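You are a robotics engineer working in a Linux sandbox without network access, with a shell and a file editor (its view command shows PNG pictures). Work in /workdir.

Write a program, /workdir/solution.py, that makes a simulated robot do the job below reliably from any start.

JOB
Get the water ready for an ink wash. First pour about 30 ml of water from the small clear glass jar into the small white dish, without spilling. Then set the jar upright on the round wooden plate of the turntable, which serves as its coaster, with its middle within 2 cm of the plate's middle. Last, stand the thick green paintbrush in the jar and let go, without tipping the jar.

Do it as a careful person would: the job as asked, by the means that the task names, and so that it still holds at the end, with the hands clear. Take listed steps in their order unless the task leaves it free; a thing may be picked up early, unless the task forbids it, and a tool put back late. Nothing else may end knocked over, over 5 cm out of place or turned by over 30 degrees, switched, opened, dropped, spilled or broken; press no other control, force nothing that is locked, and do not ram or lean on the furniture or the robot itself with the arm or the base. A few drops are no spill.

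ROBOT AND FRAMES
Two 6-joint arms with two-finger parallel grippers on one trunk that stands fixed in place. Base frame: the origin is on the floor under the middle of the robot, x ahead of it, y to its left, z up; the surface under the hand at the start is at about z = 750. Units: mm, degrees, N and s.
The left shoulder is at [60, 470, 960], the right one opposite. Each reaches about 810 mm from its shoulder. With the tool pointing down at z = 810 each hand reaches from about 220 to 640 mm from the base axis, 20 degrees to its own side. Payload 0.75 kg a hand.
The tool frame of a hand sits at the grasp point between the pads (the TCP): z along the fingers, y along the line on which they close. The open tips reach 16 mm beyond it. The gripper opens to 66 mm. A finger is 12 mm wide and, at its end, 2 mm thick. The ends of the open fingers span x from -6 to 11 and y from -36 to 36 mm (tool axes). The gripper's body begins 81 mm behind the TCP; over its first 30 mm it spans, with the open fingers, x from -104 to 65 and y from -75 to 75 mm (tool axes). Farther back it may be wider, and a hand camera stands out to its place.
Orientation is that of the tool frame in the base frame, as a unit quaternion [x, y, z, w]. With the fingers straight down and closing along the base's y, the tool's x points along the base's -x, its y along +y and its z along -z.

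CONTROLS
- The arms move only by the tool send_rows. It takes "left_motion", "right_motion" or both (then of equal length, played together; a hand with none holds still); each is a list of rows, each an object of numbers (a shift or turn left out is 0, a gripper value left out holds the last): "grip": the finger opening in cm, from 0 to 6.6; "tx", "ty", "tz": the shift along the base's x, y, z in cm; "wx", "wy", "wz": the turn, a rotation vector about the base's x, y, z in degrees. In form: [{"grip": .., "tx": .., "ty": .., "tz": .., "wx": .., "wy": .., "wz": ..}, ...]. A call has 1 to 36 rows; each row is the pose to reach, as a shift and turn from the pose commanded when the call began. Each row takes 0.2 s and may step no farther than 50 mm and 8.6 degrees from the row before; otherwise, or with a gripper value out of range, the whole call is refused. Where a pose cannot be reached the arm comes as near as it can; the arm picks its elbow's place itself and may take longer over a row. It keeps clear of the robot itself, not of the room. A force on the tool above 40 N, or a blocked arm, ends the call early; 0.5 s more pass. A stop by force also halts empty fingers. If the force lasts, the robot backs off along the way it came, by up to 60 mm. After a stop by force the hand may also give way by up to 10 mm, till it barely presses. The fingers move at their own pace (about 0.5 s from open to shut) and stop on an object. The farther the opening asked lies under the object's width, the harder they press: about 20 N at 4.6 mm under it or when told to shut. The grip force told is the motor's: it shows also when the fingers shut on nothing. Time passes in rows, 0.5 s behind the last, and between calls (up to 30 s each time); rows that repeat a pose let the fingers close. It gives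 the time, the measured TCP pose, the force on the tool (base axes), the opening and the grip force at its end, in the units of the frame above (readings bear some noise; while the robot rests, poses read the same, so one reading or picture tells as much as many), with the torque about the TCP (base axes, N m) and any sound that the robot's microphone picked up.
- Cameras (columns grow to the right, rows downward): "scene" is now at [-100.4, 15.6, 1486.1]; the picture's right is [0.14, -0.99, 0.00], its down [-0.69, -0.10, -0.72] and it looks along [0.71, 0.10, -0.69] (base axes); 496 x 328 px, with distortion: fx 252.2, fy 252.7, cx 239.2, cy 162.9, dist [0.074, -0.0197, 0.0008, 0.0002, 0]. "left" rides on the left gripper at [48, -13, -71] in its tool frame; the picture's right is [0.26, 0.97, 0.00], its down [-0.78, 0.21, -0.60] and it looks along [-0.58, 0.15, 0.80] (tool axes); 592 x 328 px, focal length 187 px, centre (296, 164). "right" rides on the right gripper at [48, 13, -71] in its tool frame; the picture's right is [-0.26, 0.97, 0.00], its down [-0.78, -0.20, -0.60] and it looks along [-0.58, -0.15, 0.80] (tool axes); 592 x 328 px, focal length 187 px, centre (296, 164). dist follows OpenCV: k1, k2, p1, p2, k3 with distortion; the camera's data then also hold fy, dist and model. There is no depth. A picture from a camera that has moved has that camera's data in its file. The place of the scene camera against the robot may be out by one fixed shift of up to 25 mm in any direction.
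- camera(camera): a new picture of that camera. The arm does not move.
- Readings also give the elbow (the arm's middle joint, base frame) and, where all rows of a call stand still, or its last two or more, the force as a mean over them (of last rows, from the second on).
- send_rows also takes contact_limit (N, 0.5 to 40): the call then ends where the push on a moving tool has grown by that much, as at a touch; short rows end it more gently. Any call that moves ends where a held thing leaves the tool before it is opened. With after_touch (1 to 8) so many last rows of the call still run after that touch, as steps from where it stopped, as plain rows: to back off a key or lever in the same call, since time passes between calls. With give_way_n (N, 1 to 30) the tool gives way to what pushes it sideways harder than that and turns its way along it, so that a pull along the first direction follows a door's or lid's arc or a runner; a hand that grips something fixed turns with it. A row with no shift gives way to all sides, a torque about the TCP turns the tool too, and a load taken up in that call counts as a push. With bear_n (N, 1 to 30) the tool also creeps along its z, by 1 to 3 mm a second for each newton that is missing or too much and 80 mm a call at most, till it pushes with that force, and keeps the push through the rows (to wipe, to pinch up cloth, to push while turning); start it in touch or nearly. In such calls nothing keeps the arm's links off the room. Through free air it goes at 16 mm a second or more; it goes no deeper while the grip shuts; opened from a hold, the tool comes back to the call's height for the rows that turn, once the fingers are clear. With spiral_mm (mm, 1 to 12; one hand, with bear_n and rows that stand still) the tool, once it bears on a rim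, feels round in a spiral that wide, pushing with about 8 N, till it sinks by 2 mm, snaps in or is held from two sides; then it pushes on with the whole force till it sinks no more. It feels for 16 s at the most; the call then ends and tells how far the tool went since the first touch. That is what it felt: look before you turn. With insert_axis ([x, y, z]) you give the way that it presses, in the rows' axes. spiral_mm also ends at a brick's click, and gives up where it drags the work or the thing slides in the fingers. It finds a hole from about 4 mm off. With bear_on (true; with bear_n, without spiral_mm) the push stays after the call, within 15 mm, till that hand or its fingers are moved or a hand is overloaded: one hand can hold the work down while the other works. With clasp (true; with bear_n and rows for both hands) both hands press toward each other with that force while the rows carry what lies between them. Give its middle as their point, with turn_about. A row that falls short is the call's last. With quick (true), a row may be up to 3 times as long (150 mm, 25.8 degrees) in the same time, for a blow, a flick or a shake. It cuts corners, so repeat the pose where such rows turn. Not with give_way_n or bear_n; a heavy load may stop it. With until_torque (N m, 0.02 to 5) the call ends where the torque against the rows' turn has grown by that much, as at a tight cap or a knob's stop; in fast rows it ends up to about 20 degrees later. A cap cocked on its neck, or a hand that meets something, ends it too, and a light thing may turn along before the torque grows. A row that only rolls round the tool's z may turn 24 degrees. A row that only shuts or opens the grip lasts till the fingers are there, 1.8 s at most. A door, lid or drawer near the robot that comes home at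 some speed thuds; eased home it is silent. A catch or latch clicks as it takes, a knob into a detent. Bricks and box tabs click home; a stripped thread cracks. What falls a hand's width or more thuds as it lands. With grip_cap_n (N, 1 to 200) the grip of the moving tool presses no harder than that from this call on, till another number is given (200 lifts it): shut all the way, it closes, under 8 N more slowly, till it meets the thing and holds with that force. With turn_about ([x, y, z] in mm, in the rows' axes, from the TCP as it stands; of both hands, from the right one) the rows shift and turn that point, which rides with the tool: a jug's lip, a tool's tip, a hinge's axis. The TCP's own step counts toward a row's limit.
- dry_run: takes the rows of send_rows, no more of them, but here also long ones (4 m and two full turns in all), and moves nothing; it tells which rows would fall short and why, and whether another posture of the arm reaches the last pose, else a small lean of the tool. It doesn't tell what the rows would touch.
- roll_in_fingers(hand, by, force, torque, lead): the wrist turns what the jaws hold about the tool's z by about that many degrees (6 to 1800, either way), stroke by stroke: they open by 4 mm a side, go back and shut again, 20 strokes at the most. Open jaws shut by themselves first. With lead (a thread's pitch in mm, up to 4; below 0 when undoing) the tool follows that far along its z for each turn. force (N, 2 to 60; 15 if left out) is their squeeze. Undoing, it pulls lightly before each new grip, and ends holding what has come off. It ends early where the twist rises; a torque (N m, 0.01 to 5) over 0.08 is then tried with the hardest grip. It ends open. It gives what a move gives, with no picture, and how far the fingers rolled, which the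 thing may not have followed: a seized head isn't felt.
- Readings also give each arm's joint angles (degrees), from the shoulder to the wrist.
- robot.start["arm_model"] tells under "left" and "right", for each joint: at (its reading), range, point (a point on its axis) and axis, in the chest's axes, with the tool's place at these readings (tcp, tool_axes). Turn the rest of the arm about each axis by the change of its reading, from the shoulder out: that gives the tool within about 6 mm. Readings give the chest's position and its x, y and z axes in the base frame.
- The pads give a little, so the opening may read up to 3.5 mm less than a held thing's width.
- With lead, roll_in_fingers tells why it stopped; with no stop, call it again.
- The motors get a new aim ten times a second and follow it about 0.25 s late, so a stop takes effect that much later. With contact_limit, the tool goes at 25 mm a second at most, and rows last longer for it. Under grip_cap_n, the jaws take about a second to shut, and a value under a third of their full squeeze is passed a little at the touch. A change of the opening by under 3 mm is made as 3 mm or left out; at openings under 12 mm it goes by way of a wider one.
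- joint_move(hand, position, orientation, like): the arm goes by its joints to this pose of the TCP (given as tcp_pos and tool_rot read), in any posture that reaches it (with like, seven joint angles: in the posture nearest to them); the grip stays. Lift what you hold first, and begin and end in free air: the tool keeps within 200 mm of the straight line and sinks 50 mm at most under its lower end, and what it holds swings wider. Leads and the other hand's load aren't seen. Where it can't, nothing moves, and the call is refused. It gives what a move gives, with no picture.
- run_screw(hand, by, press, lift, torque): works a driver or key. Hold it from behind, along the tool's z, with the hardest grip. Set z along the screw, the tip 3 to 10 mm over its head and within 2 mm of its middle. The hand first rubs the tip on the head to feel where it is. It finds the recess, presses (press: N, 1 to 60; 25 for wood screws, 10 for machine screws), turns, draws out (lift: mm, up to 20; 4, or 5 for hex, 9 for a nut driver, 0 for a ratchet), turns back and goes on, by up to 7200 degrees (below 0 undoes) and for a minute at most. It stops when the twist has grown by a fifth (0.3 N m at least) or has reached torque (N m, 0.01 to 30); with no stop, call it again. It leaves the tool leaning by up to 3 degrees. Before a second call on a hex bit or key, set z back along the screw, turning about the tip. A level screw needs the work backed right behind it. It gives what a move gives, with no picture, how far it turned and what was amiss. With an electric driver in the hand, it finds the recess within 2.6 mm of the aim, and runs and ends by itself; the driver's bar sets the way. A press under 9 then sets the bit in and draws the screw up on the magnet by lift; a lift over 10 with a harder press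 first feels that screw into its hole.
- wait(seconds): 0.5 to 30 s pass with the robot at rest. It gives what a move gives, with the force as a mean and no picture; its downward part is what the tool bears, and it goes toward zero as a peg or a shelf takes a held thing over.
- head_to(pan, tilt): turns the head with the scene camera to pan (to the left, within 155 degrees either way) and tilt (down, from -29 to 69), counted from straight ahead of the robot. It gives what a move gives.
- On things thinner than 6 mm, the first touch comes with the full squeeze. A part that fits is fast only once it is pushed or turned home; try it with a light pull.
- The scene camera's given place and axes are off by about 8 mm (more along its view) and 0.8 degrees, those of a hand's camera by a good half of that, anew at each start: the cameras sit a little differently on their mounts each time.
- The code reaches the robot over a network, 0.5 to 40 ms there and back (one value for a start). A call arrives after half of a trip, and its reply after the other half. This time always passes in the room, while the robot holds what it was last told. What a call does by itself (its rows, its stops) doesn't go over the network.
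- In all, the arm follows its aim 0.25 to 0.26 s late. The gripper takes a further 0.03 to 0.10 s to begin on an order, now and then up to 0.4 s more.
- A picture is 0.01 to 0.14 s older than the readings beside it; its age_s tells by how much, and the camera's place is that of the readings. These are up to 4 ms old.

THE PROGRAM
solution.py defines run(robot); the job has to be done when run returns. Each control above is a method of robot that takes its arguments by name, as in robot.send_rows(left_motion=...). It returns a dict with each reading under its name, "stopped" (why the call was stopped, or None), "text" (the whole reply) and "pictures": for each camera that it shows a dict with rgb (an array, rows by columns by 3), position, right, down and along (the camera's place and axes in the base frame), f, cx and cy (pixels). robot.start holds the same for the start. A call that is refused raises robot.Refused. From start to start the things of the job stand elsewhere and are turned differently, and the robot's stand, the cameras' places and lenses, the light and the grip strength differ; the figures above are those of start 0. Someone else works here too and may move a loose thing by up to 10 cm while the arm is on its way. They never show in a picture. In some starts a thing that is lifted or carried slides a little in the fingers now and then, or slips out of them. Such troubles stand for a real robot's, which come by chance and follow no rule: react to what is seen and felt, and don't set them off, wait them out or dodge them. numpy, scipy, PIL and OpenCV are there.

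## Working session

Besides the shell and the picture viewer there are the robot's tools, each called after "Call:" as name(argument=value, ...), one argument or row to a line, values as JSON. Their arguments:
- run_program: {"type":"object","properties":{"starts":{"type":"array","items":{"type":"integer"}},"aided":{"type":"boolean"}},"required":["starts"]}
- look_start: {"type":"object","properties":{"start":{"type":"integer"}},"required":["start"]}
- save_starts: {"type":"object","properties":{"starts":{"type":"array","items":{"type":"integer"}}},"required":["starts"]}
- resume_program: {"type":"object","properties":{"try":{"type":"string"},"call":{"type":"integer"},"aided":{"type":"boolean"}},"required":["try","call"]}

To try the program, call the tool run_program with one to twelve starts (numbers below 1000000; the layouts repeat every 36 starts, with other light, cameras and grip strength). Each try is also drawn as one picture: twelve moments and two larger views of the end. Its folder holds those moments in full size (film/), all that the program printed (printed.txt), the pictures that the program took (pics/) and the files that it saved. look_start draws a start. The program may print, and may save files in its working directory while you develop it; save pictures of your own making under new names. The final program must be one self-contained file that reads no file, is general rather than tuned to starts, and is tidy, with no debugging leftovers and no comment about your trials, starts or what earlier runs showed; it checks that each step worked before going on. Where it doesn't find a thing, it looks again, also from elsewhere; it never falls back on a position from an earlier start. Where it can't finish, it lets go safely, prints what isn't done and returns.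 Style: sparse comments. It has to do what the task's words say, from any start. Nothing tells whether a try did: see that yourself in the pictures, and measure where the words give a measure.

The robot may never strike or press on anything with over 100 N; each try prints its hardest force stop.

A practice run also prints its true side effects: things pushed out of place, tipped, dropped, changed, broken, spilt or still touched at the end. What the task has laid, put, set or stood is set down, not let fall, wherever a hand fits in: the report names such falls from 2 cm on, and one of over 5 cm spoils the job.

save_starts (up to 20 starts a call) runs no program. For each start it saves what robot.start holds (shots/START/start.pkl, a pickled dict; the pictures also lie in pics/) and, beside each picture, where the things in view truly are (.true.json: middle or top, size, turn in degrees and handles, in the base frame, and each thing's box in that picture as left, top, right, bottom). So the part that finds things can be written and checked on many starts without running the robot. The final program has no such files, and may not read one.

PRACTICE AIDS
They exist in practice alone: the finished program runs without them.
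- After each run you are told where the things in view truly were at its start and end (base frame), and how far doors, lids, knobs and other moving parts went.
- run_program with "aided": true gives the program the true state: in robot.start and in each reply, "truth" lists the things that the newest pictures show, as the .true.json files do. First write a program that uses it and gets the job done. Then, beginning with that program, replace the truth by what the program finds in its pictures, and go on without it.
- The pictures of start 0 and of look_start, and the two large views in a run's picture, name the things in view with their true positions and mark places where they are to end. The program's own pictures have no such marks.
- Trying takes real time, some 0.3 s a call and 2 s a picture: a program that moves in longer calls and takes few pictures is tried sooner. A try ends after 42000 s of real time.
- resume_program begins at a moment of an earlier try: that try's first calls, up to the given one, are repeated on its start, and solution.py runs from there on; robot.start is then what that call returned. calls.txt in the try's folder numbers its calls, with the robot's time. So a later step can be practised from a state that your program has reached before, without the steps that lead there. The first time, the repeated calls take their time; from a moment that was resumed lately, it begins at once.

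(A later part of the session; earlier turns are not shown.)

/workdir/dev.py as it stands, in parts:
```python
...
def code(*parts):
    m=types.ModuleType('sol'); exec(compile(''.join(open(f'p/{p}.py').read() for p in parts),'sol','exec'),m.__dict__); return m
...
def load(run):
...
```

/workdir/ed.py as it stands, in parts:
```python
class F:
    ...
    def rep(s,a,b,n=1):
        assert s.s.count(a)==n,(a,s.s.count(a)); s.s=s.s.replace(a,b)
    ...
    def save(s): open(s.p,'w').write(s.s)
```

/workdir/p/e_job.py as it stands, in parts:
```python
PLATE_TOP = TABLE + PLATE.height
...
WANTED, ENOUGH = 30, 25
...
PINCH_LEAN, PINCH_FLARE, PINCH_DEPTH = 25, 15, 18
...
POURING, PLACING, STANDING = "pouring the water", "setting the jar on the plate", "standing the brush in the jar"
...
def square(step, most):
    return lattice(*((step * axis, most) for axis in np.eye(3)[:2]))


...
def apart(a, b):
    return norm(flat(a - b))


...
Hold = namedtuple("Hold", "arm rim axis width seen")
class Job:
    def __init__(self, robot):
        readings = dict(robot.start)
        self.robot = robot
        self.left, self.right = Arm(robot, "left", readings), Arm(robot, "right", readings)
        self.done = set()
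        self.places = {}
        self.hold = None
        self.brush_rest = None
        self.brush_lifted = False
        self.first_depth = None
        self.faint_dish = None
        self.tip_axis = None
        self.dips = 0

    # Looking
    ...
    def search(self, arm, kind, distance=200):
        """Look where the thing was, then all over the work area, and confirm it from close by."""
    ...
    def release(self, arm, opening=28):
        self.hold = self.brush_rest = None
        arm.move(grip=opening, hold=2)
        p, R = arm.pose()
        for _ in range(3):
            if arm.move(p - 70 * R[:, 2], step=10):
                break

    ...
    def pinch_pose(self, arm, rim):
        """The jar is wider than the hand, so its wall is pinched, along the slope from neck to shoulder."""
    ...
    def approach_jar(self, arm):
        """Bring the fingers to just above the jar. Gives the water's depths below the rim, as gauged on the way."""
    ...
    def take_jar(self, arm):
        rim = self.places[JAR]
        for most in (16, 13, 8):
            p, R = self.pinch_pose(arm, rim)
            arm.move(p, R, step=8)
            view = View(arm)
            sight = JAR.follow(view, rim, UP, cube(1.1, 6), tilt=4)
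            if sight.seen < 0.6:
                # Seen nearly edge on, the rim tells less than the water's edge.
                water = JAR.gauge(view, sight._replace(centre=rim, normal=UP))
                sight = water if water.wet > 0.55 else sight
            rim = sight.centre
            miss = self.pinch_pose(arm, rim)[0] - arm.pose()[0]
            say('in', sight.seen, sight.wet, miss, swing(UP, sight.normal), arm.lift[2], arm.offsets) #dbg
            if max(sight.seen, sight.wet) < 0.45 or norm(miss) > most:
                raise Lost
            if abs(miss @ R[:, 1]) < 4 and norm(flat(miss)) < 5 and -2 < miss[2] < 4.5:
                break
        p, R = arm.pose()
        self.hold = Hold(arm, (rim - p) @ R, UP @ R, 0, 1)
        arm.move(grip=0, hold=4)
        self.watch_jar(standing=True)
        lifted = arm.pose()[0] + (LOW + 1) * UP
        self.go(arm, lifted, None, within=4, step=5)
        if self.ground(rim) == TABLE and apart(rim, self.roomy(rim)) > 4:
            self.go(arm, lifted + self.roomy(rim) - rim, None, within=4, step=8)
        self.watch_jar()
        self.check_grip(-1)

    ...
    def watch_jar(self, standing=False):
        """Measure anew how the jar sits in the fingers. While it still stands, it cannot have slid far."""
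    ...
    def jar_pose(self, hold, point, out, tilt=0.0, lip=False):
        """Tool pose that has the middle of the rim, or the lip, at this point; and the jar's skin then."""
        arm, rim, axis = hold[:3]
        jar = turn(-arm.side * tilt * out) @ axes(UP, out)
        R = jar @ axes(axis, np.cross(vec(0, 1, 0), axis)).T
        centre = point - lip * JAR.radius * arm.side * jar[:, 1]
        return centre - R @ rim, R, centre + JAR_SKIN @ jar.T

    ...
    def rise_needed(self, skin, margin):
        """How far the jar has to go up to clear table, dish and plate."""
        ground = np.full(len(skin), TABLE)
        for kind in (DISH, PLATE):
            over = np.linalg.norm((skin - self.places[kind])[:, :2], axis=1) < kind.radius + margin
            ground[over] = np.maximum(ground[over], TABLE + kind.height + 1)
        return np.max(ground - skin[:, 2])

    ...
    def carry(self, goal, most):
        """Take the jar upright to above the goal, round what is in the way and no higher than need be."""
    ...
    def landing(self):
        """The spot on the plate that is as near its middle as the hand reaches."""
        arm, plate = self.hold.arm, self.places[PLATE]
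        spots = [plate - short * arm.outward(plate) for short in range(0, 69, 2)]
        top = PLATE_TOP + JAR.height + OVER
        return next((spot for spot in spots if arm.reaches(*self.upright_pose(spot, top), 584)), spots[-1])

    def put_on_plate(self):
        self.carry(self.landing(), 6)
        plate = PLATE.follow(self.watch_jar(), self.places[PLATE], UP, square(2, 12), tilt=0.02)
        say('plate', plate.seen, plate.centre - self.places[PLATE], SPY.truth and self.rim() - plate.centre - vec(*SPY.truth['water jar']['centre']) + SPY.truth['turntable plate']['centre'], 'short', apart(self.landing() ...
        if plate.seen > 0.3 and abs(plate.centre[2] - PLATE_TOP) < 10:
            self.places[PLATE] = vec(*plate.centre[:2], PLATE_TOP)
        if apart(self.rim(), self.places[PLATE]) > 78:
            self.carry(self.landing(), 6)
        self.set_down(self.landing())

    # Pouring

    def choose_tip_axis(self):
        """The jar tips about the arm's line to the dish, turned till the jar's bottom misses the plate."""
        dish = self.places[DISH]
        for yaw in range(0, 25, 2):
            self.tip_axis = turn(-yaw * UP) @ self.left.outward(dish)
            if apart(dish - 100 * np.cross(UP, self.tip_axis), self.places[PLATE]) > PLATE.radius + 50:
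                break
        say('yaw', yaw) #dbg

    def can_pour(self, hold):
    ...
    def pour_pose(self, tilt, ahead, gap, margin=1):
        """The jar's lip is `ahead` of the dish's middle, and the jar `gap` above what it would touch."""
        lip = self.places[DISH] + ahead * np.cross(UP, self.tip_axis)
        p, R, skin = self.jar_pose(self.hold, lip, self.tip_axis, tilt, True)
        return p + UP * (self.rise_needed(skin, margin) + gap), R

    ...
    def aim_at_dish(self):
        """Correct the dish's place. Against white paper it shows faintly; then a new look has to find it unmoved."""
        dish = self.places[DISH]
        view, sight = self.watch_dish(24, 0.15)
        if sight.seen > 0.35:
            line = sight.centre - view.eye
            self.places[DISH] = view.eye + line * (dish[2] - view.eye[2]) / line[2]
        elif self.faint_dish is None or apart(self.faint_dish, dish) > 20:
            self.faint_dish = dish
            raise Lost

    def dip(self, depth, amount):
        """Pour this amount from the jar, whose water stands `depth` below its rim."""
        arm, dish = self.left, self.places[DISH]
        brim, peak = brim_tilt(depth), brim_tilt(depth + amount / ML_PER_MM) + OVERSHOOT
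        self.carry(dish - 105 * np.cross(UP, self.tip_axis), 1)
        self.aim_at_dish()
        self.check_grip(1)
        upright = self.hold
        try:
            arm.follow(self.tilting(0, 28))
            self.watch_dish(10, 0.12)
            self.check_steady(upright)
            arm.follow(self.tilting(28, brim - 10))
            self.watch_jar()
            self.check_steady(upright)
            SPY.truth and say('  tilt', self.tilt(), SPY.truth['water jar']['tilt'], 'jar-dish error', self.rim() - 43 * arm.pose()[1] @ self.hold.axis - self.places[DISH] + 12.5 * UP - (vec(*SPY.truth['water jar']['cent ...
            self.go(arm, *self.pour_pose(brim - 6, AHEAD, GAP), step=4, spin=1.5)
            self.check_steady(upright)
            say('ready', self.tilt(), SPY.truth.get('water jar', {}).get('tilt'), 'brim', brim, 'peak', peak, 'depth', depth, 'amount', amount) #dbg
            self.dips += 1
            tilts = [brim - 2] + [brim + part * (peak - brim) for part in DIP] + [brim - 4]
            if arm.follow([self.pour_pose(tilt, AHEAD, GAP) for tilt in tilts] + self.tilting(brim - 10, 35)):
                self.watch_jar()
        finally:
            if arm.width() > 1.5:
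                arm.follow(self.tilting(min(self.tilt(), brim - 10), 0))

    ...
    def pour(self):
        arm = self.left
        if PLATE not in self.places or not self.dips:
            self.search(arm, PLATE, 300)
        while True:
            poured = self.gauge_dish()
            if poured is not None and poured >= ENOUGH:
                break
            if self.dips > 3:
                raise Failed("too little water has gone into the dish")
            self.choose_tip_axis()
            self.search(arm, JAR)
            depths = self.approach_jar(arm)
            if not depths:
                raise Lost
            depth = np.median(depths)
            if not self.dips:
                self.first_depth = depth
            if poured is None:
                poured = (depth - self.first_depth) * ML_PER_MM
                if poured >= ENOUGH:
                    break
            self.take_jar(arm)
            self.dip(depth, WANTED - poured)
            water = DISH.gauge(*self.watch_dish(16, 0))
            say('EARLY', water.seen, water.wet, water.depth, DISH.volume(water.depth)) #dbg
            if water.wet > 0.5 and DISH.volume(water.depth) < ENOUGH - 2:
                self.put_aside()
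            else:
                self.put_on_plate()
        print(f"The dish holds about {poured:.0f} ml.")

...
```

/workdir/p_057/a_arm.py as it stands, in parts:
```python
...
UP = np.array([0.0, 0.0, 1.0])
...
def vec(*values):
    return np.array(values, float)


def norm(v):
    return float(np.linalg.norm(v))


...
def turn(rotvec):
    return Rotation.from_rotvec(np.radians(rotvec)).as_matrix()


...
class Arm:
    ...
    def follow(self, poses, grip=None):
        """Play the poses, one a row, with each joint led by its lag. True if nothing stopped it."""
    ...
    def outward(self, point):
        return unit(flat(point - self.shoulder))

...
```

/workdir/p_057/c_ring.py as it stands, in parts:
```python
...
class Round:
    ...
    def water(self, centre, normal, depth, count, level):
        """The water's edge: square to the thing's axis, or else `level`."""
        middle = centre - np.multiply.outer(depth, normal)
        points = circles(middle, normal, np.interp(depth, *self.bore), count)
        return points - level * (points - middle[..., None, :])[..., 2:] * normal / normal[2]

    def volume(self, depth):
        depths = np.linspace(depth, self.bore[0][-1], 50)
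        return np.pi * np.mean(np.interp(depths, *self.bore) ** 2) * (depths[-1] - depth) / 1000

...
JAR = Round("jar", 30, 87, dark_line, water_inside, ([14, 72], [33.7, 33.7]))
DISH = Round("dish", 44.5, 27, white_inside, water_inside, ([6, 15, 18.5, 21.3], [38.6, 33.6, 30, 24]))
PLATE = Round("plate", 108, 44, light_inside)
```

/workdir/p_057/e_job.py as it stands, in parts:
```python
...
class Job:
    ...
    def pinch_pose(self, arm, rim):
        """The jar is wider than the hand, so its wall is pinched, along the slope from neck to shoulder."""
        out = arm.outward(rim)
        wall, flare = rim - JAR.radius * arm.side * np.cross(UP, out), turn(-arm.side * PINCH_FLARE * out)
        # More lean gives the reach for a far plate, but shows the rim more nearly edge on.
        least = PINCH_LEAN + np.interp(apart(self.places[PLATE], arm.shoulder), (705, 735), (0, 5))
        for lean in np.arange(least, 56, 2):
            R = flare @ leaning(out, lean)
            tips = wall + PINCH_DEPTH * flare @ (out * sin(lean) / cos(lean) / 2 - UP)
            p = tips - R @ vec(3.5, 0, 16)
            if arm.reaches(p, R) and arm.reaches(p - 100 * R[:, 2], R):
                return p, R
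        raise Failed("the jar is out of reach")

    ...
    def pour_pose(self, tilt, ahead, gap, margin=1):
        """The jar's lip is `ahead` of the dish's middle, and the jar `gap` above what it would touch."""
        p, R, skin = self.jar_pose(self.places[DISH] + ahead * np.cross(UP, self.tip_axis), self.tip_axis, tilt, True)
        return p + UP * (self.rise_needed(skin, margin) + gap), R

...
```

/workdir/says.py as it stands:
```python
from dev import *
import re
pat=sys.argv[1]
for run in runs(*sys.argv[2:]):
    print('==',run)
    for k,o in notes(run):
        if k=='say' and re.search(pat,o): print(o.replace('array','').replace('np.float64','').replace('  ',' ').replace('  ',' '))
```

```bash
cd /workdir && cp p_057/e_job.py p/e_job.py && python3 t94.py; grep -n "^PLATE\|^DISH\|^JAR" p/*.py | grep -v old_
```

```text
0 [446.0, 110.0] [560.0, 257.0] [470.0, -50.0] 25:471/484 31:451/463 37:432/444 43:414/426
1 [373.0, 127.0] [558.0, 302.0] [470.0, -100.0] 25:453/467 31:433/446 37:414/427 43:397/409
2 [408.0, 38.0] [510.0, 286.0] [470.0, -100.0] 25:415/430 31:395/409 37:376/390 43:358/371
3 [337.0, 164.0] [511.0, 272.0] [420.0, -50.0] 25:421/436 31:401/415 37:382/396 43:364/377
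4 [360.0, 80.0] [578.0, 336.0] [470.0, -100.0] 25:463/476 31:442/455 37:423/436 43:406/418
5 [629.0, 137.0] [528.0, 305.0] [520.0, -100.0] 30:409/423 36:390/404 42:372/385 48:356/368
6 [412.0, 49.0] [366.0, 220.0] [470.0, -100.0] 25:328/346 31:307/326 37:288/306 43:270/287
7 [518.0, 61.0] [576.0, 248.0] [520.0, -100.0] 30:473/485 36:454/466 42:436/447 48:420/431
8 [552.0, 129.0] [495.0, 264.0] [470.0, -100.0] 25:410/425 31:390/405 37:371/385 43:353/367
9 [479.0, 96.0] [536.0, 228.0] [470.0, -50.0] 25:462/475 31:441/454 37:422/435 43:405/417
10 [492.0, 65.0] [506.0, 271.0] [470.0, -150.0] 30:400/415 36:381/395 42:363/376 48:347/360
11 [550.0, 73.0] [398.0, 314.0] [470.0, -100.0] 25:306/326 31:285/305 37:266/285 43:248/267
12 [467.0, 70.0] [372.0, 345.0] [420.0, -100.0] 25:272/294 31:252/274 37:232/254 43:214/235
13 [577.0, 110.0] [401.0, 268.0] [470.0, -100.0] 25:329/347 31:308/327 37:289/307 43:271/288
14 [411.0, 146.0] [359.0, 347.0] [420.0, -50.0] 25:260/283 31:240/263 37:220/243 43:202/225
15 [402.0, 96.0] [547.0, 302.0] [470.0, -150.0] 30:426/440 36:407/420 42:389/402 48:373/385
16 [559.0, 96.0] [423.0, 292.0] [470.0, -100.0] 25:336/354 31:316/334 37:296/314 43:278/295
17 [377.0, 104.0] [487.0, 263.0] [470.0, -50.0] 25:404/419 31:383/398 37:364/379 43:347/360
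18 [519.0, 156.0] [534.0, 320.0] [520.0, -50.0] 25:426/440 31:405/420 37:386/400 43:369/382
19 [582.0, 249.0] [545.0, 396.0] [520.0, -50.0] 25:419/434 31:399/413 37:380/394 43:362/375
20 [488.0, 59.0] [525.0, 208.0] [470.0, -150.0] 30:444/457 36:425/438 42:407/419 48:392/403
21 [551.0, 87.0] [551.0, 234.0] [470.0, -100.0] 25:472/485 31:452/465 37:433/445 43:415/427
22 [444.0, 154.0] [455.0, 290.0] [470.0, -150.0] 30:348/364 36:328/344 42:310/326 48:294/309
23 [496.0, 102.0] [550.0, 289.0] [520.0, -100.0] 30:435/448 36:415/428 42:397/410 48:381/393
24 [527.0, 107.0] [477.0, 230.0] [470.0, -100.0] 25:410/425 31:390/405 37:371/385 43:353/367
25 [376.0, 141.0] [471.0, 328.0] [470.0, -100.0] 25:366/382 31:345/362 37:326/342 43:308/323
26 [573.0, 146.0] [371.0, 346.0] [470.0, -50.0] 25:271/293 31:250/273 37:231/253 43:212/234
27 [338.0, 121.0] [494.0, 99.0] [420.0, -100.0] 25:551/575 31:530/554 37:510/534 43:490/513
28 [429.0, 172.0] [583.0, 265.0] [520.0, -100.0] 30:473/485 36:454/466 42:436/447 48:420/431
29 [570.0, 94.0] [542.0, 245.0] [520.0, -50.0] 25:460/473 31:439/452 37:420/433 43:403/415
30 [435.0, 83.0] [460.0, 202.0] [470.0, -100.0] 25:411/425 31:390/405 37:371/385 43:353/367
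31 [470.0, 159.0] [379.0, 284.0] [420.0, -50.0] 25:303/323 31:283/302 37:263/283 43:245/264
32 [436.0, 77.0] [574.0, 304.0] [470.0, -150.0] 30:451/464 36:431/444 42:414/425 48:398/409
33 [322.0, 125.0] [431.0, 242.0] [420.0, -150.0] 27:359/376 33:339/355 39:320/336 45:303/318
34 [375.0, 97.0] [509.0, 245.0] [420.0, -150.0] 27:424/438 33:404/418 39:385/398 45:368/381
35 [374.0, 143.0] [388.0, 323.0] [470.0, -100.0] 25:294/314 31:273/294 37:254/274 43:236/255
p/c_ring.py:147:JAR = Round("jar", 30, 87, dark_line, water_inside, ([14, 72], [33.7, 33.7]))
p/c_ring.py:148:DISH = Round("dish", 44.5, 27, white_inside, water_inside, ([6, 15, 18.5, 21.3], [38.6, 33.6, 30, 24]))
p/c_ring.py:149:PLATE = Round("plate", 108, 44, light_inside)
p/e_job.py:3:PLATE_TOP = TABLE + PLATE.height
p/e_job.py:5:JAR_SKIN = np.concatenate([circles(-depth * UP, UP, 31 if depth < 12 else 35, 24) for depth in np.linspace(0, 87, 30)])
```

```bash
cd /workdir && cat t98.py; cat sh.py | head -60; ls runs 2>/dev/null | tail -5; ls
```

```text
from sh import *
import re
S=code('a_arm','b_view','c_ring','d_brush','e_job')
for run in runs(*sys.argv[1:]):
    N=[x for k,x in notes(run) if k=='say']
    for r in recs(run):
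        h=[x for x in N if x.startswith(f'[{r.n}] held')]; d=[x for x in N if x.startswith(f'[{r.n}] dish')]
        if not(h and d and 'watch_dish' in r.tag): continue
        tilt=float(re.search(r'tilt ([\d.]+)',h[0])[1])
        if tilt>8 or any(x.startswith(f'[{r.n}] EARLY') for x in N): continue
        v=view(S,r); rim,ax=[np.array(x.split(),float) for x in re.findall(r'\[([-\d. ]+)\]',h[0])[1:3]]
        mid=v.tcp+v.tool@(rim-43*ax/57.3); T=r.T
        exp=mid+np.array(T['turntable']['top'])-T['water jar']['centre']
        s=S.PLATE.follow(v,S.vec(*T['turntable']['top'][:2],794),S.UP,S.square(2,12),tilt=0.02)
        u=S.unit(S.flat(exp-mid))
        print(r.name,'seen %.2f'%s.seen,'vs true',s.centre-T['turntable']['top'],'vs jar',s.centre-exp,'gap err %.1f'%((s.centre-exp)@u),'if unmeasured %.1f'%((T['turntable']['top']-exp)@u))
from dev import *
# sh.py run cols scale callnumbers...
def calls(run):
    L=pickle.load(open(f'{run}/log.pkl','rb')); m={}; n=-1
    for i,(k,_,_) in enumerate(L):
        if k!='note': n+=1
        m[i]=n
    return m
def recs(run):
    m=calls(run); R=load(run)
    for r in R: r.n=m[r.i]; r.name=f"{run.split('/')[-1]}:{r.n}:{r.tag[:14]}"
    return R
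if __name__=='__main__':
    run=runs(sys.argv[1])[0]; want=list(map(int,sys.argv[4:]))
    sheet([(r.rgb,r.name) for r in recs(run) if r.n in want],int(sys.argv[2]),float(sys.argv[3]))
066_start423
066_start459
066_start495
066_start531
066_start567
__pycache__
crop.py
dev.py
ed.py
ex1.py
ex2.py
ex3.py
ex4.py
ex5.py
ex6.py
final.py
final_030.py
final_036.py
final_045.py
final_051.py
final_054.py
final_057.py
lay.py
lib.py
lip.py
mk.sh
mkp.py
mkx.sh
model0.py
mont.py
p
p_017
p_020
p_025
p_029
p_031
p_035
p_037exp
p_038
p_041
p_044
p_046
p_048
p_051
p_054
p_057
pics
pk.py
raw.py
rp.py
runs
says.py
see.py
sh.py
shots
show.py
solution.py
start0
summ.py
t1.py
t10.py
t11.py
t12.py
t13.py
t14.py
t15.py
t16.py
t17.py
t18.py
t19.py
t2.py
t20.py
t21.py
t22.py
t23.py
t24.py
t25.py
t26.py
t27.py
t28.py
t29.py
t3.py
t30.py
t31.py
t32.py
t33.py
t34.py
t35.py
t36.py
t37.py
t38.py
t39.py
t4.py
t40.py
t41.py
t42.py
t43.py
t44.py
t45.py
t46.py
t47.py
t48.py
t49.py
t5.py
t50.py
t51.py
t52.py
t53.py
t54.py
t55.py
t56.py
t57.py
t58.py
t59.py
t6.py
t60.py
t61.py
t62.py
t63.py
t64.py
t65.py
t66.py
t67.py
t68.py
t69.py
t7.py
t70.py
t71.py
t72.py
t73.py
t74.py
t75.py
t76.py
t77.py
t78.py
t79.py
t8.py
t80.py
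t81.py
t82.py
t83.py
t84.py
t85.py
t86.py
t87.py
t88.py
t89.py
t9.py
t90.py
t91.py
t92.py
t93.py
t94.py
t95.py
t96.py
t97.py
t98.py
v
vA.py
vAB.py
vB.py
vC.py
vD.py
vS.py
vS70.py
vS85.py
var.py
variants.txt
vis.py
wet.py
```

```bash
cd /workdir && cat > e1.py <<'EOF'
from ed import F
f=F('p/e_job.py')
f.rep('''        self.tip_axis = None
''','''        self.tip_axis = None
        self.inset = 0
''')
f.rep('''        # More lean gives the reach for a far plate, but shows the rim more nearly edge on.
        least = PINCH_LEAN + np.interp(apart(self.places[PLATE], arm.shoulder), (705, 735), (0, 5))
        for lean in np.arange(least, 56, 2):
''','''        # More lean gives the reach for a far plate or dish, but shows the rim more nearly edge on.
        stretch = max(apart(self.places[PLATE], arm.shoulder) - 705, self.pour_stretch() - 515)
        for lean in np.arange(PINCH_LEAN + np.clip(stretch / 6, 0, 5), 56, 2):
''')
f.rep('''    def choose_tip_axis(self):
        """The jar tips about the arm's line to the dish, turned till the jar's bottom misses the plate."""
        dish = self.places[DISH]
        for yaw in range(0, 25, 2):
            self.tip_axis = turn(-yaw * UP) @ self.left.outward(dish)
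            if apart(dish - 100 * np.cross(UP, self.tip_axis), self.places[PLATE]) > PLATE.radius + 50:
                break
        say('yaw', yaw) #dbg
''','''    def by_dish(self, ahead):
        """The point that lies `ahead` of the dish's middle on the jar's way over it."""
        return self.places[DISH] + ahead * np.cross(UP, self.tip_axis) - self.inset * self.tip_axis

    def choose_tip_axis(self):
        """The jar tips about the arm's line to the dish, turned and drawn in till its bottom misses the plate."""
        for yaw in range(0, 29, 2):
            self.tip_axis = turn(-yaw * UP) @ self.left.outward(self.places[DISH])
            self.inset = min(yaw / 2, 9)
            if apart(self.by_dish(-100), self.places[PLATE]) > PLATE.radius + 53:
                break
        say('yaw', yaw, self.pour_stretch()) #dbg

    def pour_stretch(self):
        """About how far from its shoulder the left wrist gets when the jar is tipped."""
        return 0 if POURING in self.done else apart(self.by_dish(130) - 110 * self.tip_axis, self.left.shoulder)
''')
f.rep('''        p, R, skin = self.jar_pose(self.places[DISH] + ahead * np.cross(UP, self.tip_axis), self.tip_axis, tilt, True)
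''','''        p, R, skin = self.jar_pose(self.by_dish(ahead), self.tip_axis, tilt, True)
''')
f.rep('''        arm, dish = self.left, self.places[DISH]
        brim, peak''','''        arm = self.left
        brim, peak''')
f.rep('''        self.carry(dish - 105 * np.cross(UP, self.tip_axis), 1)
''','''        self.carry(self.by_dish(-105), 1)
''')
f.rep('''            self.faint_dish = dish
            raise Lost
''','''            self.faint_dish = dish
            raise Lost
        if self.inset:
            self.aim_at_plate(view)
            self.choose_tip_axis()
''')
f.rep('''    def put_on_plate(self):
        self.carry(self.landing(), 6)
        plate = PLATE.follow(self.watch_jar(), self.places[PLATE], UP, square(2, 12), tilt=0.02)
''','''    def aim_at_plate(self, view):
        plate = PLATE.follow(view, self.places[PLATE], UP, square(2, 12), tilt=0.02)
''')
f.rep(''', 'short', apart(self.landing(), self.places[PLATE])) #dbg''',''') #dbg''')
f.rep('''            self.places[PLATE] = vec(*plate.centre[:2], PLATE_TOP)
        if apart''','''            self.places[PLATE] = vec(*plate.centre[:2], PLATE_TOP)

    def put_on_plate(self):
        self.carry(self.landing(), 6)
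        self.aim_at_plate(self.watch_jar())
        if apart''')
f.save()
EOF
PYTHONPATH=. python3 e1.py; cat > t99.py <<'EOF'
from sh import *
S=code('a_arm','b_view','c_ring','d_brush','e_job')
S.say=lambda *a:None
st=pickle.load(open('shots/0/start.pkl','rb'))
seen=pickle.load(open('v/layouts.pkl','rb'))
for l,(j,d,pl) in sorted(seen.items()):
    job=S.Job(types.SimpleNamespace(start=st)); a=job.left
    job.places={S.JAR:S.vec(*j[:2],837),S.DISH:S.vec(*d[:2],777),S.PLATE:S.vec(*pl[:2],794)}
    job.choose_tip_axis(); out=[]
    p,R=job.pinch_pose(a,job.places[S.JAR]); job.hold=S.Hold(a,(job.places[S.JAR]-p)@R,S.UP@R,0,1)
    w=[S.norm(q-200*Q[:,2]-a.shoulder) for q,Q in (job.pour_pose(t,-16,5) for t in (47,64))]
    clear=1e3
    for t in range(30,70,3):
        sk=job.jar_pose(job.by_dish(-16),job.tip_axis,t,True)[2]; sk=sk+S.UP*(job.rise_needed(sk,-50)+5)
        low=sk[sk[:,2]<795]
        if len(low): clear=min(clear,np.linalg.norm((low-job.places[S.PLATE])[:,:2],axis=1).min()-108)
    yaw=np.degrees(np.arccos(min(1,job.tip_axis@a.outward(job.places[S.DISH]))))
    print(l,'yaw %.0f inset %.0f stretch %.0f lean %.0f wrist %.0f/%.0f clear %.0f margin %.0f'%(yaw,job.inset,job.pour_stretch(),np.degrees(np.arcsin(R[:,2]@a.outward(job.places[S.JAR]))),*w,clear,S.apart(job.by_dish(-100),job.places[S.PLATE])-108))
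EOF
python3 t99.py
```

```text
0 yaw 0 inset 0 stretch 453 lean 25 wrist 471/484 clear 94 margin 113
1 yaw 0 inset 0 stretch 435 lean 25 wrist 453/467 clear 185 margin 204
2 yaw 0 inset 0 stretch 398 lean 25 wrist 415/430 clear 163 margin 185
3 yaw 0 inset 0 stretch 404 lean 25 wrist 421/436 clear 108 margin 128
4 yaw 0 inset 0 stretch 445 lean 25 wrist 463/476 clear 224 margin 241
5 yaw 0 inset 0 stretch 408 lean 30 wrist 409/423 clear 181 margin 204
6 yaw 0 inset 0 stretch 313 lean 25 wrist 328/346 clear 151 margin 187
7 yaw 0 inset 0 stretch 470 lean 30 wrist 473/485 clear 127 margin 149
8 yaw 0 inset 0 stretch 393 lean 25 wrist 410/425 clear 141 margin 166
9 yaw 0 inset 0 stretch 444 lean 25 wrist 462/475 clear 61 margin 82
10 yaw 0 inset 0 stretch 400 lean 30 wrist 400/415 clear 198 margin 222
11 yaw 0 inset 0 stretch 293 lean 25 wrist 306/326 clear 204 margin 235
12 yaw 0 inset 0 stretch 261 lean 25 wrist 272/294 clear 227 margin 254
13 yaw 0 inset 0 stretch 315 lean 25 wrist 329/347 clear 165 margin 198
14 yaw 0 inset 0 stretch 250 lean 25 wrist 260/283 clear 183 margin 212
15 yaw 0 inset 0 stretch 426 lean 30 wrist 426/440 clear 232 margin 252
16 yaw 0 inset 0 stretch 322 lean 25 wrist 336/354 clear 177 margin 208
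17 yaw 0 inset 0 stretch 387 lean 25 wrist 404/419 clear 90 margin 117
18 yaw 0 inset 0 stretch 408 lean 25 wrist 426/440 clear 145 margin 167
19 yaw 0 inset 0 stretch 402 lean 25 wrist 419/434 clear 220 margin 239
20 yaw 0 inset 0 stretch 443 lean 30 wrist 444/457 clear 138 margin 163
21 yaw 0 inset 0 stretch 454 lean 25 wrist 472/485 clear 118 margin 139
22 yaw 0 inset 0 stretch 349 lean 30 wrist 348/364 clear 218 margin 246
23 yaw 0 inset 0 stretch 432 lean 30 wrist 435/448 clear 165 margin 187
24 yaw 0 inset 0 stretch 393 lean 25 wrist 410/425 clear 110 margin 139
25 yaw 0 inset 0 stretch 350 lean 25 wrist 366/382 clear 204 margin 227
26 yaw 0 inset 0 stretch 260 lean 25 wrist 271/293 clear 193 margin 224
27 yaw 22 inset 9 stretch 535 lean 28 wrist 527/551 clear 18 margin 54
28 yaw 0 inset 0 stretch 470 lean 30 wrist 473/485 clear 145 margin 165
29 yaw 0 inset 0 stretch 442 lean 25 wrist 460/473 clear 72 margin 97
30 yaw 0 inset 0 stretch 394 lean 25 wrist 411/425 clear 88 margin 121
31 yaw 0 inset 0 stretch 290 lean 25 wrist 303/323 clear 124 margin 156
32 yaw 0 inset 0 stretch 449 lean 30 wrist 451/464 clear 240 margin 258
33 yaw 0 inset 0 stretch 351 lean 27 wrist 359/376 clear 173 margin 202
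34 yaw 0 inset 0 stretch 413 lean 27 wrist 424/438 clear 180 margin 201
35 yaw 0 inset 0 stretch 281 lean 25 wrist 294/314 clear 215 margin 246
```

```bash
cd /workdir && cat > e2.py <<'EOF'
from ed import F
f=F('p/e_job.py')
f.rep("self.pour_stretch() - 515","self.pour_stretch() - 500")
f.rep('''        self.choose_tip_axis()
        self.carry(self.by_dish(-105), 1)''','''        self.carry(self.by_dish(-105), 1)''')
f.rep('''            self.search(arm, JAR)
            depths = self.approach_jar(arm)
''','''            self.choose_tip_axis()
            self.search(arm, JAR)
            depths = self.approach_jar(arm)
''')
f.rep('''            if max(sight.seen, sight.wet) < 0.45 or norm(miss) > most:
                raise Lost
''','''            if max(sight.seen, sight.wet) < 0.45 or norm(miss) > most:
                self.release(arm)
                raise Lost
''')
f.rep("DISH.volume(water.depth) < ENOUGH - 2:","DISH.volume(water.depth) < ENOUGH:")
f.save()
EOF
PYTHONPATH=. python3 e2.py; diff p_057/e_job.py p/e_job.py; python3 says.py 'EARLY|GAUGE' 05 06 2>/dev/null | head -80; cat p/c_ring.py
```

```text
65a66
>         self.inset = 0
167,169c168,170
<         # More lean gives the reach for a far plate, but shows the rim more nearly edge on.
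<         least = PINCH_LEAN + np.interp(apart(self.places[PLATE], arm.shoulder), (705, 735), (0, 5))
<         for lean in np.arange(least, 56, 2):
---
>         # More lean gives the reach for a far plate or dish, but shows the rim more nearly edge on.
>         stretch = max(apart(self.places[PLATE], arm.shoulder) - 705, self.pour_stretch() - 500)
>         for lean in np.arange(PINCH_LEAN + np.clip(stretch / 6, 0, 5), 56, 2):
216a218
>                 self.release(arm)
378,381c380,382
<     def put_on_plate(self):
<         self.carry(self.landing(), 6)
<         plate = PLATE.follow(self.watch_jar(), self.places[PLATE], UP, square(2, 12), tilt=0.02)
<         say('plate', plate.seen, plate.centre - self.places[PLATE], SPY.truth and self.rim() - plate.centre - vec(*SPY.truth['water jar']['centre']) + SPY.truth['turntable plate']['centre'], 'short', apart(self.landing(), self.places[PLATE])) #dbg
---
>     def aim_at_plate(self, view):
>         plate = PLATE.follow(view, self.places[PLATE], UP, square(2, 12), tilt=0.02)
>         say('plate', plate.seen, plate.centre - self.places[PLATE], SPY.truth and self.rim() - plate.centre - vec(*SPY.truth['water jar']['centre']) + SPY.truth['turntable plate']['centre']) #dbg
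383a385,388
> 
>     def put_on_plate(self):
>         self.carry(self.landing(), 6)
>         self.aim_at_plate(self.watch_jar())
389a395,398
>     def by_dish(self, ahead):
>         """The point that lies `ahead` of the dish's middle on the jar's way over it."""
>         return self.places[DISH] + ahead * np.cross(UP, self.tip_axis) - self.inset * self.tip_axis
> 
391,395c400,404
<         """The jar tips about the arm's line to the dish, turned till the jar's bottom misses the plate."""
<         dish = self.places[DISH]
<         for yaw in range(0, 25, 2):
<             self.tip_axis = turn(-yaw * UP) @ self.left.outward(dish)
<             if apart(dish - 100 * np.cross(UP, self.tip_axis), self.places[PLATE]) > PLATE.radius + 50:
---
>         """The jar tips about the arm's line to the dish, turned and drawn in till its bottom misses the plate."""
>         for yaw in range(0, 29, 2):
>             self.tip_axis = turn(-yaw * UP) @ self.left.outward(self.places[DISH])
>             self.inset = min(yaw / 2, 9)
>             if apart(self.by_dish(-100), self.places[PLATE]) > PLATE.radius + 53:
397c406,410
<         say('yaw', yaw) #dbg
---
>         say('yaw', yaw, self.pour_stretch()) #dbg
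> 
>     def pour_stretch(self):
>         """About how far from its shoulder the left wrist gets when the jar is tipped."""
>         return 0 if POURING in self.done else apart(self.by_dish(130) - 110 * self.tip_axis, self.left.shoulder)
401c414
<         p, R, skin = self.jar_pose(self.places[DISH] + ahead * np.cross(UP, self.tip_axis), self.tip_axis, tilt, True)
---
>         p, R, skin = self.jar_pose(self.by_dish(ahead), self.tip_axis, tilt, True)
427a441,443
>         if self.inset:
>             self.aim_at_plate(view)
>             self.choose_tip_axis()
431c447
<         arm, dish = self.left, self.places[DISH]
---
>         arm = self.left
433,434c449
<         self.choose_tip_axis()
<         self.carry(dish - 105 * np.cross(UP, self.tip_axis), 1)
---
>         self.carry(self.by_dish(-105), 1)
477a493
>             self.choose_tip_axis()
493c509
<             if water.wet > 0.5 and DISH.volume(water.depth) < ENOUGH - 2:
---
>             if water.wet > 0.5 and DISH.volume(water.depth) < ENOUGH:
== runs/050_start2
[45] EARLY 0.75 0.53 17.30 9.97
[65] GAUGE 0.99 13.91 21.48
[102] EARLY 0.69 0.86 11.36 31.21
[121] GAUGE 1.00 11.36 31.21
== runs/050_start9
[38] EARLY 0.79 0.70 13.29 23.76
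[54] GAUGE 1.00 12.74 25.84
== runs/050_start15
[42] EARLY 0.77 0.69 16.21 13.42
[65] GAUGE 0.98 16.21 13.42
[105] EARLY 0.77 0.76 11.20 31.85
[127] GAUGE 0.99 11.20 31.85
== runs/050_start19
[41] EARLY 0.79 0.70 15.74 14.99
[63] GAUGE 0.96 12.94 25.07
== runs/050_start23
[81] EARLY 0.82 0.68 13.33 23.64
[102] GAUGE 1.00 12.69 26.03
== runs/050_start28
[40] EARLY 0.78 0.78 13.52 22.92
[61] GAUGE 0.91 13.09 24.54
[101] EARLY 0.71 0.86 10.18 36.01
[122] GAUGE 1.00 10.50 34.70
== runs/052_start353
[43] EARLY 0.83 0.84 11.84 29.32
[62] GAUGE 1.00 11.72 29.81
== runs/053_start10
[81] EARLY 0.38 0.60 12.14 28.16
[101] GAUGE 1.00 11.82 29.41
== runs/053_start22
[38] EARLY 0.79 0.67 11.50 30.68
[59] GAUGE 1.00 11.57 30.38
== runs/053_start28
[74] EARLY 0.82 0.85 11.14 32.09
[93] GAUGE 0.98 11.46 30.84
== runs/053_start33
[38] EARLY 0.87 0.73 11.84 29.34
[59] GAUGE 0.99 11.42 30.97
== runs/053_start319
[41] EARLY 0.83 0.74 11.64 30.12
[61] GAUGE 0.99 11.39 31.09
== runs/053_start339
[42] EARLY 0.83 0.74 12.55 26.56
[65] GAUGE 0.97 12.62 26.29
== runs/053_start343
[41] EARLY 0.87 0.84 11.94 28.96
[62] GAUGE 1.00 11.72 29.80
== runs/053_start353
[42] EARLY 0.81 0.88 11.96 28.84
[60] GAUGE 1.00 11.83 29.36
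== runs/055_start364
[82] EARLY 0.52 0.84 11.24 31.71
[105] GAUGE 0.99 11.47 30.78
== runs/055_start366
[76] EARLY 0.88 0.77 11.89 29.14
[94] GAUGE 1.00 11.74 29.70
== runs/056_start4
[80] EARLY 0.57 0.85 11.23 31.72
[102] GAUGE 0.99 11.04 32.52
== runs/056_start19
[83] EARLY 0.84 0.76 11.31 31.44
[107] GAUGE 0.99 11.03 32.55
== runs/056_start32
[81] EARLY 0.56 0.69 11.35 31.27
[101] GAUGE 0.99 11.29 31.52
== runs/056_start364
[79] EARLY 0.57 0.84 11.73 29.77
[101] GAUGE 0.98 11.95 28.89
== runs/058_start375
[42] EARLY 0.79 0.60 12.22 27.86
[64] GAUGE 0.98 12.13 28.18
== runs/065_start387
[39] EARLY 0.63 0.76 11.14 32.11
[52] GAUGE 0.97 11.06 32.44
== runs/065_start423
[39] EARLY 0.89 0.77 11.31 31.44
[52] GAUGE 0.97 11.25 31.65
== runs/065_start459
[38] EARLY 0.83 0.83 12.60 26.40

def circles(centres, normals, radius, count):
    """Points round the circles, counterclockwise about their normals."""
    u = np.cross(normals, vec(0.6, 0.8, 0))
    u /= np.linalg.norm(u, axis=-1, keepdims=True)
    angles = np.arange(count)[:, None] * 360 / count
    spokes = cos(angles) * u[..., None, :] + sin(angles) * np.cross(normals, u)[..., None, :]
    return centres[..., None, :] + np.asarray(radius)[..., None, None] * spokes


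def outline(view, points):
    """Pixels of closed curves seen from above, their outward normals and which of them show."""
    pixels = view.pixels(points)
    normals = (np.roll(pixels, -1, -2) - np.roll(pixels, 1, -2))[..., ::-1] * vec(-1, 1)
    return pixels, normals / (np.linalg.norm(normals, axis=-1, keepdims=True) + 1e-9), view.shows(points)


def scores(view, cue, points):
    pixels, normals, shown = outline(view, points)
    total = np.sum(np.clip(cue(view, pixels, normals), -0.3, 1) * shown, -1)
    return total / np.maximum(shown.sum(-1), 0.6 * points.shape[-2])


def trace(view, cue, points, reach):
    """Find a curve near these points. Gives its misses for other points, and how many could show."""
    pixels, normals, shown = outline(view, points)
    steps = np.arange(-reach, reach + 0.1, 0.5)
    offsets, strength = peaks(cue(view, pixels[:, None] + steps[:, None] * normals[:, None], normals[:, None]), steps)
    found, good = pixels + offsets[:, None] * normals, shown & (strength > 0.5)
    return lambda others: np.sum((view.pixels(others) - found) * normals, 1)[good], max(shown.sum(), 0.6 * len(points))


def softened(misses):
    return np.sign(misses) * np.sqrt(np.log1p((misses / 0.7) ** 2))


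def dark_line(view, pixels, normals):
    beside = np.minimum(sample(view.grey, pixels + 3 * normals), sample(view.grey, pixels - 3 * normals))
    return (beside - sample(view.grey, pixels)) / 0.12


def white_inside(view, pixels, normals):
    inside, outside, beyond = (sample(view.blue, pixels + step * normals) for step in (-1.5, 1.5, 6))
    white = sample(view.tint, pixels - 3 * normals) > -0.25
    return np.minimum(inside - outside, 2 * (inside - beyond)) * white / 0.35


def light_inside(view, pixels, normals):
    return (sample(view.grey, pixels - 2 * normals) - sample(view.grey, pixels + 2 * normals)) / 0.1


def water_inside(view, pixels, normals):
    """Water is darker in red, or bluer, than what lies round it."""
    total = 0
    for image in (-view.red, view.tint):
        inner, inside, outside = (sample(image, pixels + step * normals) for step in (-5, -1.25, 1.25))
        total = total + np.maximum(np.minimum(inside - outside, 2 * (inner - outside)), 0)
    return total / 0.11


Sight = namedtuple("Sight", "centre normal seen depth wet")


class Round:
    """A kind of thing that is known by the circle at its top, and by the edge of the water in it."""

    def __init__(self, name, radius, height, cue, water_cue=None, bore=None):
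        self.name, self.radius, self.height, self.cue = name, radius, height, cue
        self.water_cue, self.bore = water_cue, bore

    def water(self, centre, normal, depth, count, level):
        """The water's edge: square to the thing's axis, or else `level`."""
        middle = centre - np.multiply.outer(depth, normal)
        points = circles(middle, normal, np.interp(depth, *self.bore), count)
        return points - level * (points - middle[..., None, :])[..., 2:] * normal / normal[2]

    def volume(self, depth):
        depths = np.linspace(depth, self.bore[0][-1], 50)
        return np.pi * np.mean(np.interp(depths, *self.bore) ** 2) * (depths[-1] - depth) / 1000

    def fit(self, view, centre, normal, expected=UP, tilt=3.0, depth=None, pinched=False):
        """Fit the rim, and with a `depth` the water too. A pinched thing has its wall at the outer pad."""
        cues = [self.cue] if depth is None else [self.cue, self.water_cue]

        def curves(x):
            normal = turn(x[3:6]) @ expected
            rim = circles(x[:3], normal, self.radius, 96)
            return [rim] + [self.water(x[:3], normal, d, 96, pinched) for d in x[6:]]

        def misses(x):
            return [miss(points) for (miss, _), points in zip(traces, curves(x))]

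        def priors(x):
            inward = view.tool[:, 1] * view.arm.side
            off_pad = ((curves(x)[0] - view.tcp) @ inward).min() + view.arm.width() / 2 + 0.4 if pinched else 0
            return np.r_[x[3:6] / tilt, (x[:3] - centre) / 30, 1.5 * off_pad]

        x = np.r_[centre, swing(expected, normal), [] if depth is None else depth]
        for reach in (5, 3, 2) if depth is None else (3, 2):
            traces = [trace(view, cue, points, reach) for cue, points in zip(cues, curves(x))]
            x = least_squares(lambda x: np.r_[softened(np.concatenate(misses(x))), priors(x)], x, max_nfev=15).x
        seen = [np.sum(np.abs(miss) < 1) / count for miss, (_, count) in zip(misses(x), traces)]
        return Sight(x[:3], turn(x[3:6]) @ expected, seen[0], *((x[6], seen[1]) if len(cues) > 1 else (None, 0)))

    def follow(self, view, centre, normal, shifts, pivot=np.zeros(3), turns=np.zeros((1, 3)), **options):
        """The best sight near this one, among these shifts and these turns about the pivot."""
        guesses = []
        for R in turn(turns):
            centres = pivot + R @ (centre - pivot) + shifts
            merit = scores(view, self.cue, circles(centres, R @ normal, self.radius, int(self.radius)))
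            guesses.append((merit.max(), centres[merit.argmax()], R @ normal))
        guesses.sort(key=lambda guess: -guess[0])
        return max((self.fit(view, c, n, normal, **options) for _, c, n in guesses[:3]), key=lambda s: s.seen)

    def gauge(self, view, sight, depths=None, turns=np.zeros((1, 3)), pinched=False):
        """The sight with the water's depth below the rim, and the axis, among these turns, that suits the water."""
        depths, guesses = np.arange(self.bore[0][0], self.bore[0][-1], 0.5) if depths is None else depths, []
        for normal in turn(turns) @ sight.normal:
            merit = scores(view, self.water_cue, self.water(sight.centre, normal, depths, 64, pinched))
            guesses.append((merit.max(), normal, depths[merit.argmax()]))
        guesses.sort(key=lambda guess: -guess[0])
        return max((self.fit(view, sight.centre, n, sight.normal, depth=d, pinched=pinched) for _, n, d in guesses[:3]),
                   key=lambda s: s.seen + s.wet)

    def find(self, view, near=None, within=None, floor=TABLE):
        """The likeliest sights of the thing standing upright on `floor`, anywhere in reach unless `within` is given."""
        top = floor + self.height
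        near, within = (vec(*near[:2], top), within) if within else (vec(480, 50, top), 400)
        grid = np.arange(-within, within, 1 + max(view.eye[2] - top, 60) / 130 * (self.radius / 30) ** 0.5)
        places = near + np.stack(np.meshgrid(grid, grid, [0]), -1).reshape(-1, 3)
        u, v = view.pixels(places).T
        reach = min(420 + self.radius, (view.eye[2] - top) / sin(25))
        places = places[(u > 0) & (u < 592) & (v > -10) & (v < 260) & (places[:, 0] < 790)
                        & (np.linalg.norm(places - view.eye, axis=1) < reach)]
        if not len(places):
            return []
        layers = [view.eye + (places - view.eye) * scale for scale in (0.88, 0.92, 0.96, 1, 1.04, 1.08, 1.13)]
        merit = np.concatenate([scores(view, self.cue, circles(layer, UP, self.radius, 32)) for layer in layers])
        centres, sights = np.concatenate(layers), []
        for _ in range(4):
            best = centres[merit.argmax()]
            merit[np.linalg.norm(view.pixels(centres) - view.pixels(best), axis=1) < 4] = -1
            sights.append(self.fit(view, best, UP))
        return [s for s in sights if s.normal[2] > cos(9) and abs(s.centre[2] - top) < 40]


JAR = Round("jar", 30, 87, dark_line, water_inside, ([14, 72], [33.7, 33.7]))
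DISH = Round("dish", 44.5, 27, white_inside, water_inside, ([6, 15, 18.5, 21.3], [38.6, 33.6, 30, 24]))
PLATE = Round("plate", 108, 44, light_inside)
```

```bash
cd /workdir && python3 says.py '.' 066_start387 | cut -c1-220 | sed -n 1,120p
```

```text
== runs/066_start387
[9] yaw 24
[15] water 44.44 0.38 [-3.3 0.2 -0.2]
[17] water 38.27 0.66 [-0.6 2.8 -0.1]
[19] water 35.42 0.62 [-0.8 1.2 0.1]
[21] in 0.19 0.66 [-0.2 2.3 -5.1] [ 2.1 1.9 -0. ] -4.32 [ 0. 0.2 -1.5 2.6 1.4 -1.3]
[23] in 0.24 0.72 [ 0.7 3.1 -7.2] [-0.8 2.1 0. ] -4.32 [ 0. 0.2 -1.5 2.6 1.4 -1.3]
[25] in 0.66 0 [-1.4 5.3 2.2] [ 0.5 -1.3 0. ] -4.32 [ 0. 0.2 -1.5 2.6 1.4 -1.3]
[27] held 0.50 [ -6.3 24.8 -14. ] axis [-32.3 -16.3 -44.5] tilt 1.28 w 7.00 wet 0.64 41.31 true [[337.0, 122.0, 795.0], 2]
[31] held 0.43 [ -6.1 25.8 -16.3] axis [-26.7 -16.4 -48. ] tilt 5.85 w 6.00 wet 0.58 42.99 true [[340.0, 120.0, 806.0], 4]
[32] leg [364. 84.4 814.2] 11.00 [-0.5 -0.4 -1.2]
[33] held 0.38 [ -4.9 25.8 -14.9] axis [-26.2 -17. -48. ] tilt 0.62 w 6.00 wet 0.50 40.89 true [[362.0, 94.0, 802.0], 3]
[35] leg [388.5 57.8 777. ] 61.00 [-0.4 2.5 -3.1]
[36] held 0.42 [ -5.1 25.9 -15.8] axis [-25.3 -16.9 -48.5] tilt 0.63 w 6.00 wet 0.68 42.79 true [[388.0, 69.0, 851.0], 3]
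[36] dish 0.36 [ 10.5 -15.6 0.1]
[38] held 0.36 [ -3.5 25.2 -16.6] axis [-27.6 -16.7 -47.4] tilt 28.85 w 6.00 wet 0.45 36.71 true [[421.0, 63.0, 836.0], 27]
[38] dish 0.33 [ 6.2 -3.4 -5.1]
[40] held 0.36 [ -4. 25.5 -15.9] axis [-27.6 -16.7 -47.4] tilt 42.68 w 6.00 wet 0 None true [[428.0, 62.0, 837.0], 41]
[40] tilt 42.68 41 jar-dish error [1.1 5.1 8.8] [ 4.2 -9.1 0. ]
[41] ready 46.42 45 brim 52.47 peak 62.88 depth 36.84 amount 30
[43] held 0.36 [ -4.8 25.7 -15.2] axis [-30.6 -15.9 -45.7] tilt 36.21 w 6.00 wet 0.45 38.99 true [[426.0, 63.0, 838.0], 33]
[45] held 0.43 [ -4.9 26.2 -13.1] axis [-32. -14.6 -45.3] tilt 2.01 w 6.00 wet 0.52 42.56 true [[402.0, 49.0, 850.0], 4]
[45] dish 0.52 [-1.3 -2.2 4. ]
[45] EARLY 0.57 0.68 15.18 16.93
[46] leg [399.1 71.8 893.2] 61.00 [-1.7 0.2 2.4]
[46] gap 18.98 0.77
[48] held 0.50 [ -5.2 26.1 -12.5] axis [-26.8 -18.2 -47.3] tilt 6.80 w 5.70 wet 0.53 42.53 true [[402.0, 81.0, 806.0], 8]
[48] gap -37.30 6.80
[54] down [ 2.5 -0.3 -0.3] 7.56
[54] put [[400.0, 81.0, 795.0], 1]
[60] GAUGE 0.98 15.36 16.31
[60] yaw 24
[66] water 42.43 0.70 [0.5 0.4 0. ]
[68] water 43.00 0.55 [ 0.1 0.9 -0. ]
[70] water 45.01 0.54 [-0.6 0.8 -0. ]
[72] in 0.42 0.71 [ 0.1 1.2 -3.3] [-0.5 2. 0. ] -2.42 [ 0. 0.8 -1.8 1.9 0.9 -0.7]
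[74] in 0.36 0.72 [-0.5 1.6 -3.2] [-0.6 1.5 0. ] -2.42 [ 0. 0.8 -1.8 1.9 0.9 -0.7]
[76] in 0.63 0 [-0.3 1.1 -2.2] [ 0.5 -0.6 0. ] -2.42 [ 0. 0.8 -1.8 1.9 0.9 -0.7]
[78] held 0.52 [ -4. 24.5 -13.7] axis [-29.2 -16.4 -46.5] tilt 6.26 w 6.50 wet 0.74 48.39 true [[396.0, 87.0, 795.0], 1]
[82] held 0.50 [ -5.5 26.4 -11.4] axis [-30.8 -14.7 -46. ] tilt 3.32 w 6.00 wet 0.64 47.93 true [[386.0, 85.0, 806.0], 1]
[84] leg [395.3 50.1 777. ] 61.00 [-1.8 0.4 -3.3]
[85] held 0.50 [ -5.6 26.7 -10. ] axis [-31.3 -14.7 -45.7] tilt 1.15 w 6.00 wet 0.80 47.22 true [[390.0, 59.0, 852.0], 2]
[85] dish 0.47 [ 5.7 -6.1 0.8]
[87] held 0.45 [ -4.6 26.2 -11.7] axis [-32.4 -14.6 -45. ] tilt 28.94 w 6.00 wet 0.49 43.32 true [[422.0, 63.0, 843.0], 27]
[87] dish 0.51 [-0. -0.6 7.5]
[89] held 0.43 [ -4.7 26.1 -11.1] axis [-32.4 -14.6 -45. ] tilt 46.32 w 6.00 wet 0 None true [[429.0, 64.0, 840.0], 45]
[89] tilt 46.32 45 jar-dish error [1.7 5.3 3.8] [ 4.2 -9.1 0. ]
[90] ready 50.88 49 brim 56.65 peak 63.76 depth 43.00 amount 13.69
[92] held 0.42 [ -4.5 26. -11.8] axis [-32.5 -15. -44.7] tilt 35.01 w 6.00 wet 0.56 45.51 true [[425.0, 64.0, 838.0], 34]
[94] held 0.40 [ -5.8 26.9 -10.1] axis [-30.9 -14.4 -46.1] tilt 1.87 w 6.00 wet 0.69 49.58 true [[401.0, 51.0, 851.0], 1]
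[94] dish 0.50 [-2.2 -2.7 3.5]
[94] EARLY 0.52 0.65 13.40 23.38
[95] leg [403.8 71.8 844.4] 61.00 [0.6 0.4 0.4]
[96] held 0.59 [-4.4 27.4 -7.6] axis [-26.8 -17.2 -47.6] tilt 5.81 w 4.40 wet 0.44 46.22 true [[407.0, 76.0, 856.0], 9]
[98] leg [400.9 -90.1 794. ] 61.00 [-1.4 -3.6 -0.3]
[99] held 0.61 [-5.2 27. -7.6] axis [-24.3 -15.4 -49.5] tilt 3.52 w 4.40 wet 0.63 46.83 true [[401.0, -92.0, 860.0], 4]
[99] plate 0.49 [ 15.8 -13.7 -2.3] [ 2. 1.3 34.6] short 0.00
[99] gap 15.24 3.52
[106] down [-5.4 -6.7 0.1] 6.13
[106] put [[405.0, -97.0, 842.0], 5]
[112] GAUGE 0.96 13.17 24.25
[112] yaw 24
[118] water 45.46 0.55 [0.4 0.4 0. ]
[120] water 45.19 0.70 [1.7 3.3 0.1]
[122] water 23.79 0.36 [-0.5 -0.6 -0. ]
[124] in 0.40 0 [ -8.2 4.4 -45.5] [ 3.6 -1.5 0. ] 32.10 [ 0. 0.1 -1.5 1.9 0. -0.6]
[124] RECOVER [' File "solution.py", line 740, in take_jar', ' raise Lost'] ['attempt', 'pour', 'take_jar']
[131] GAUGE 0.98 13.03 24.74
[131] yaw 24
```

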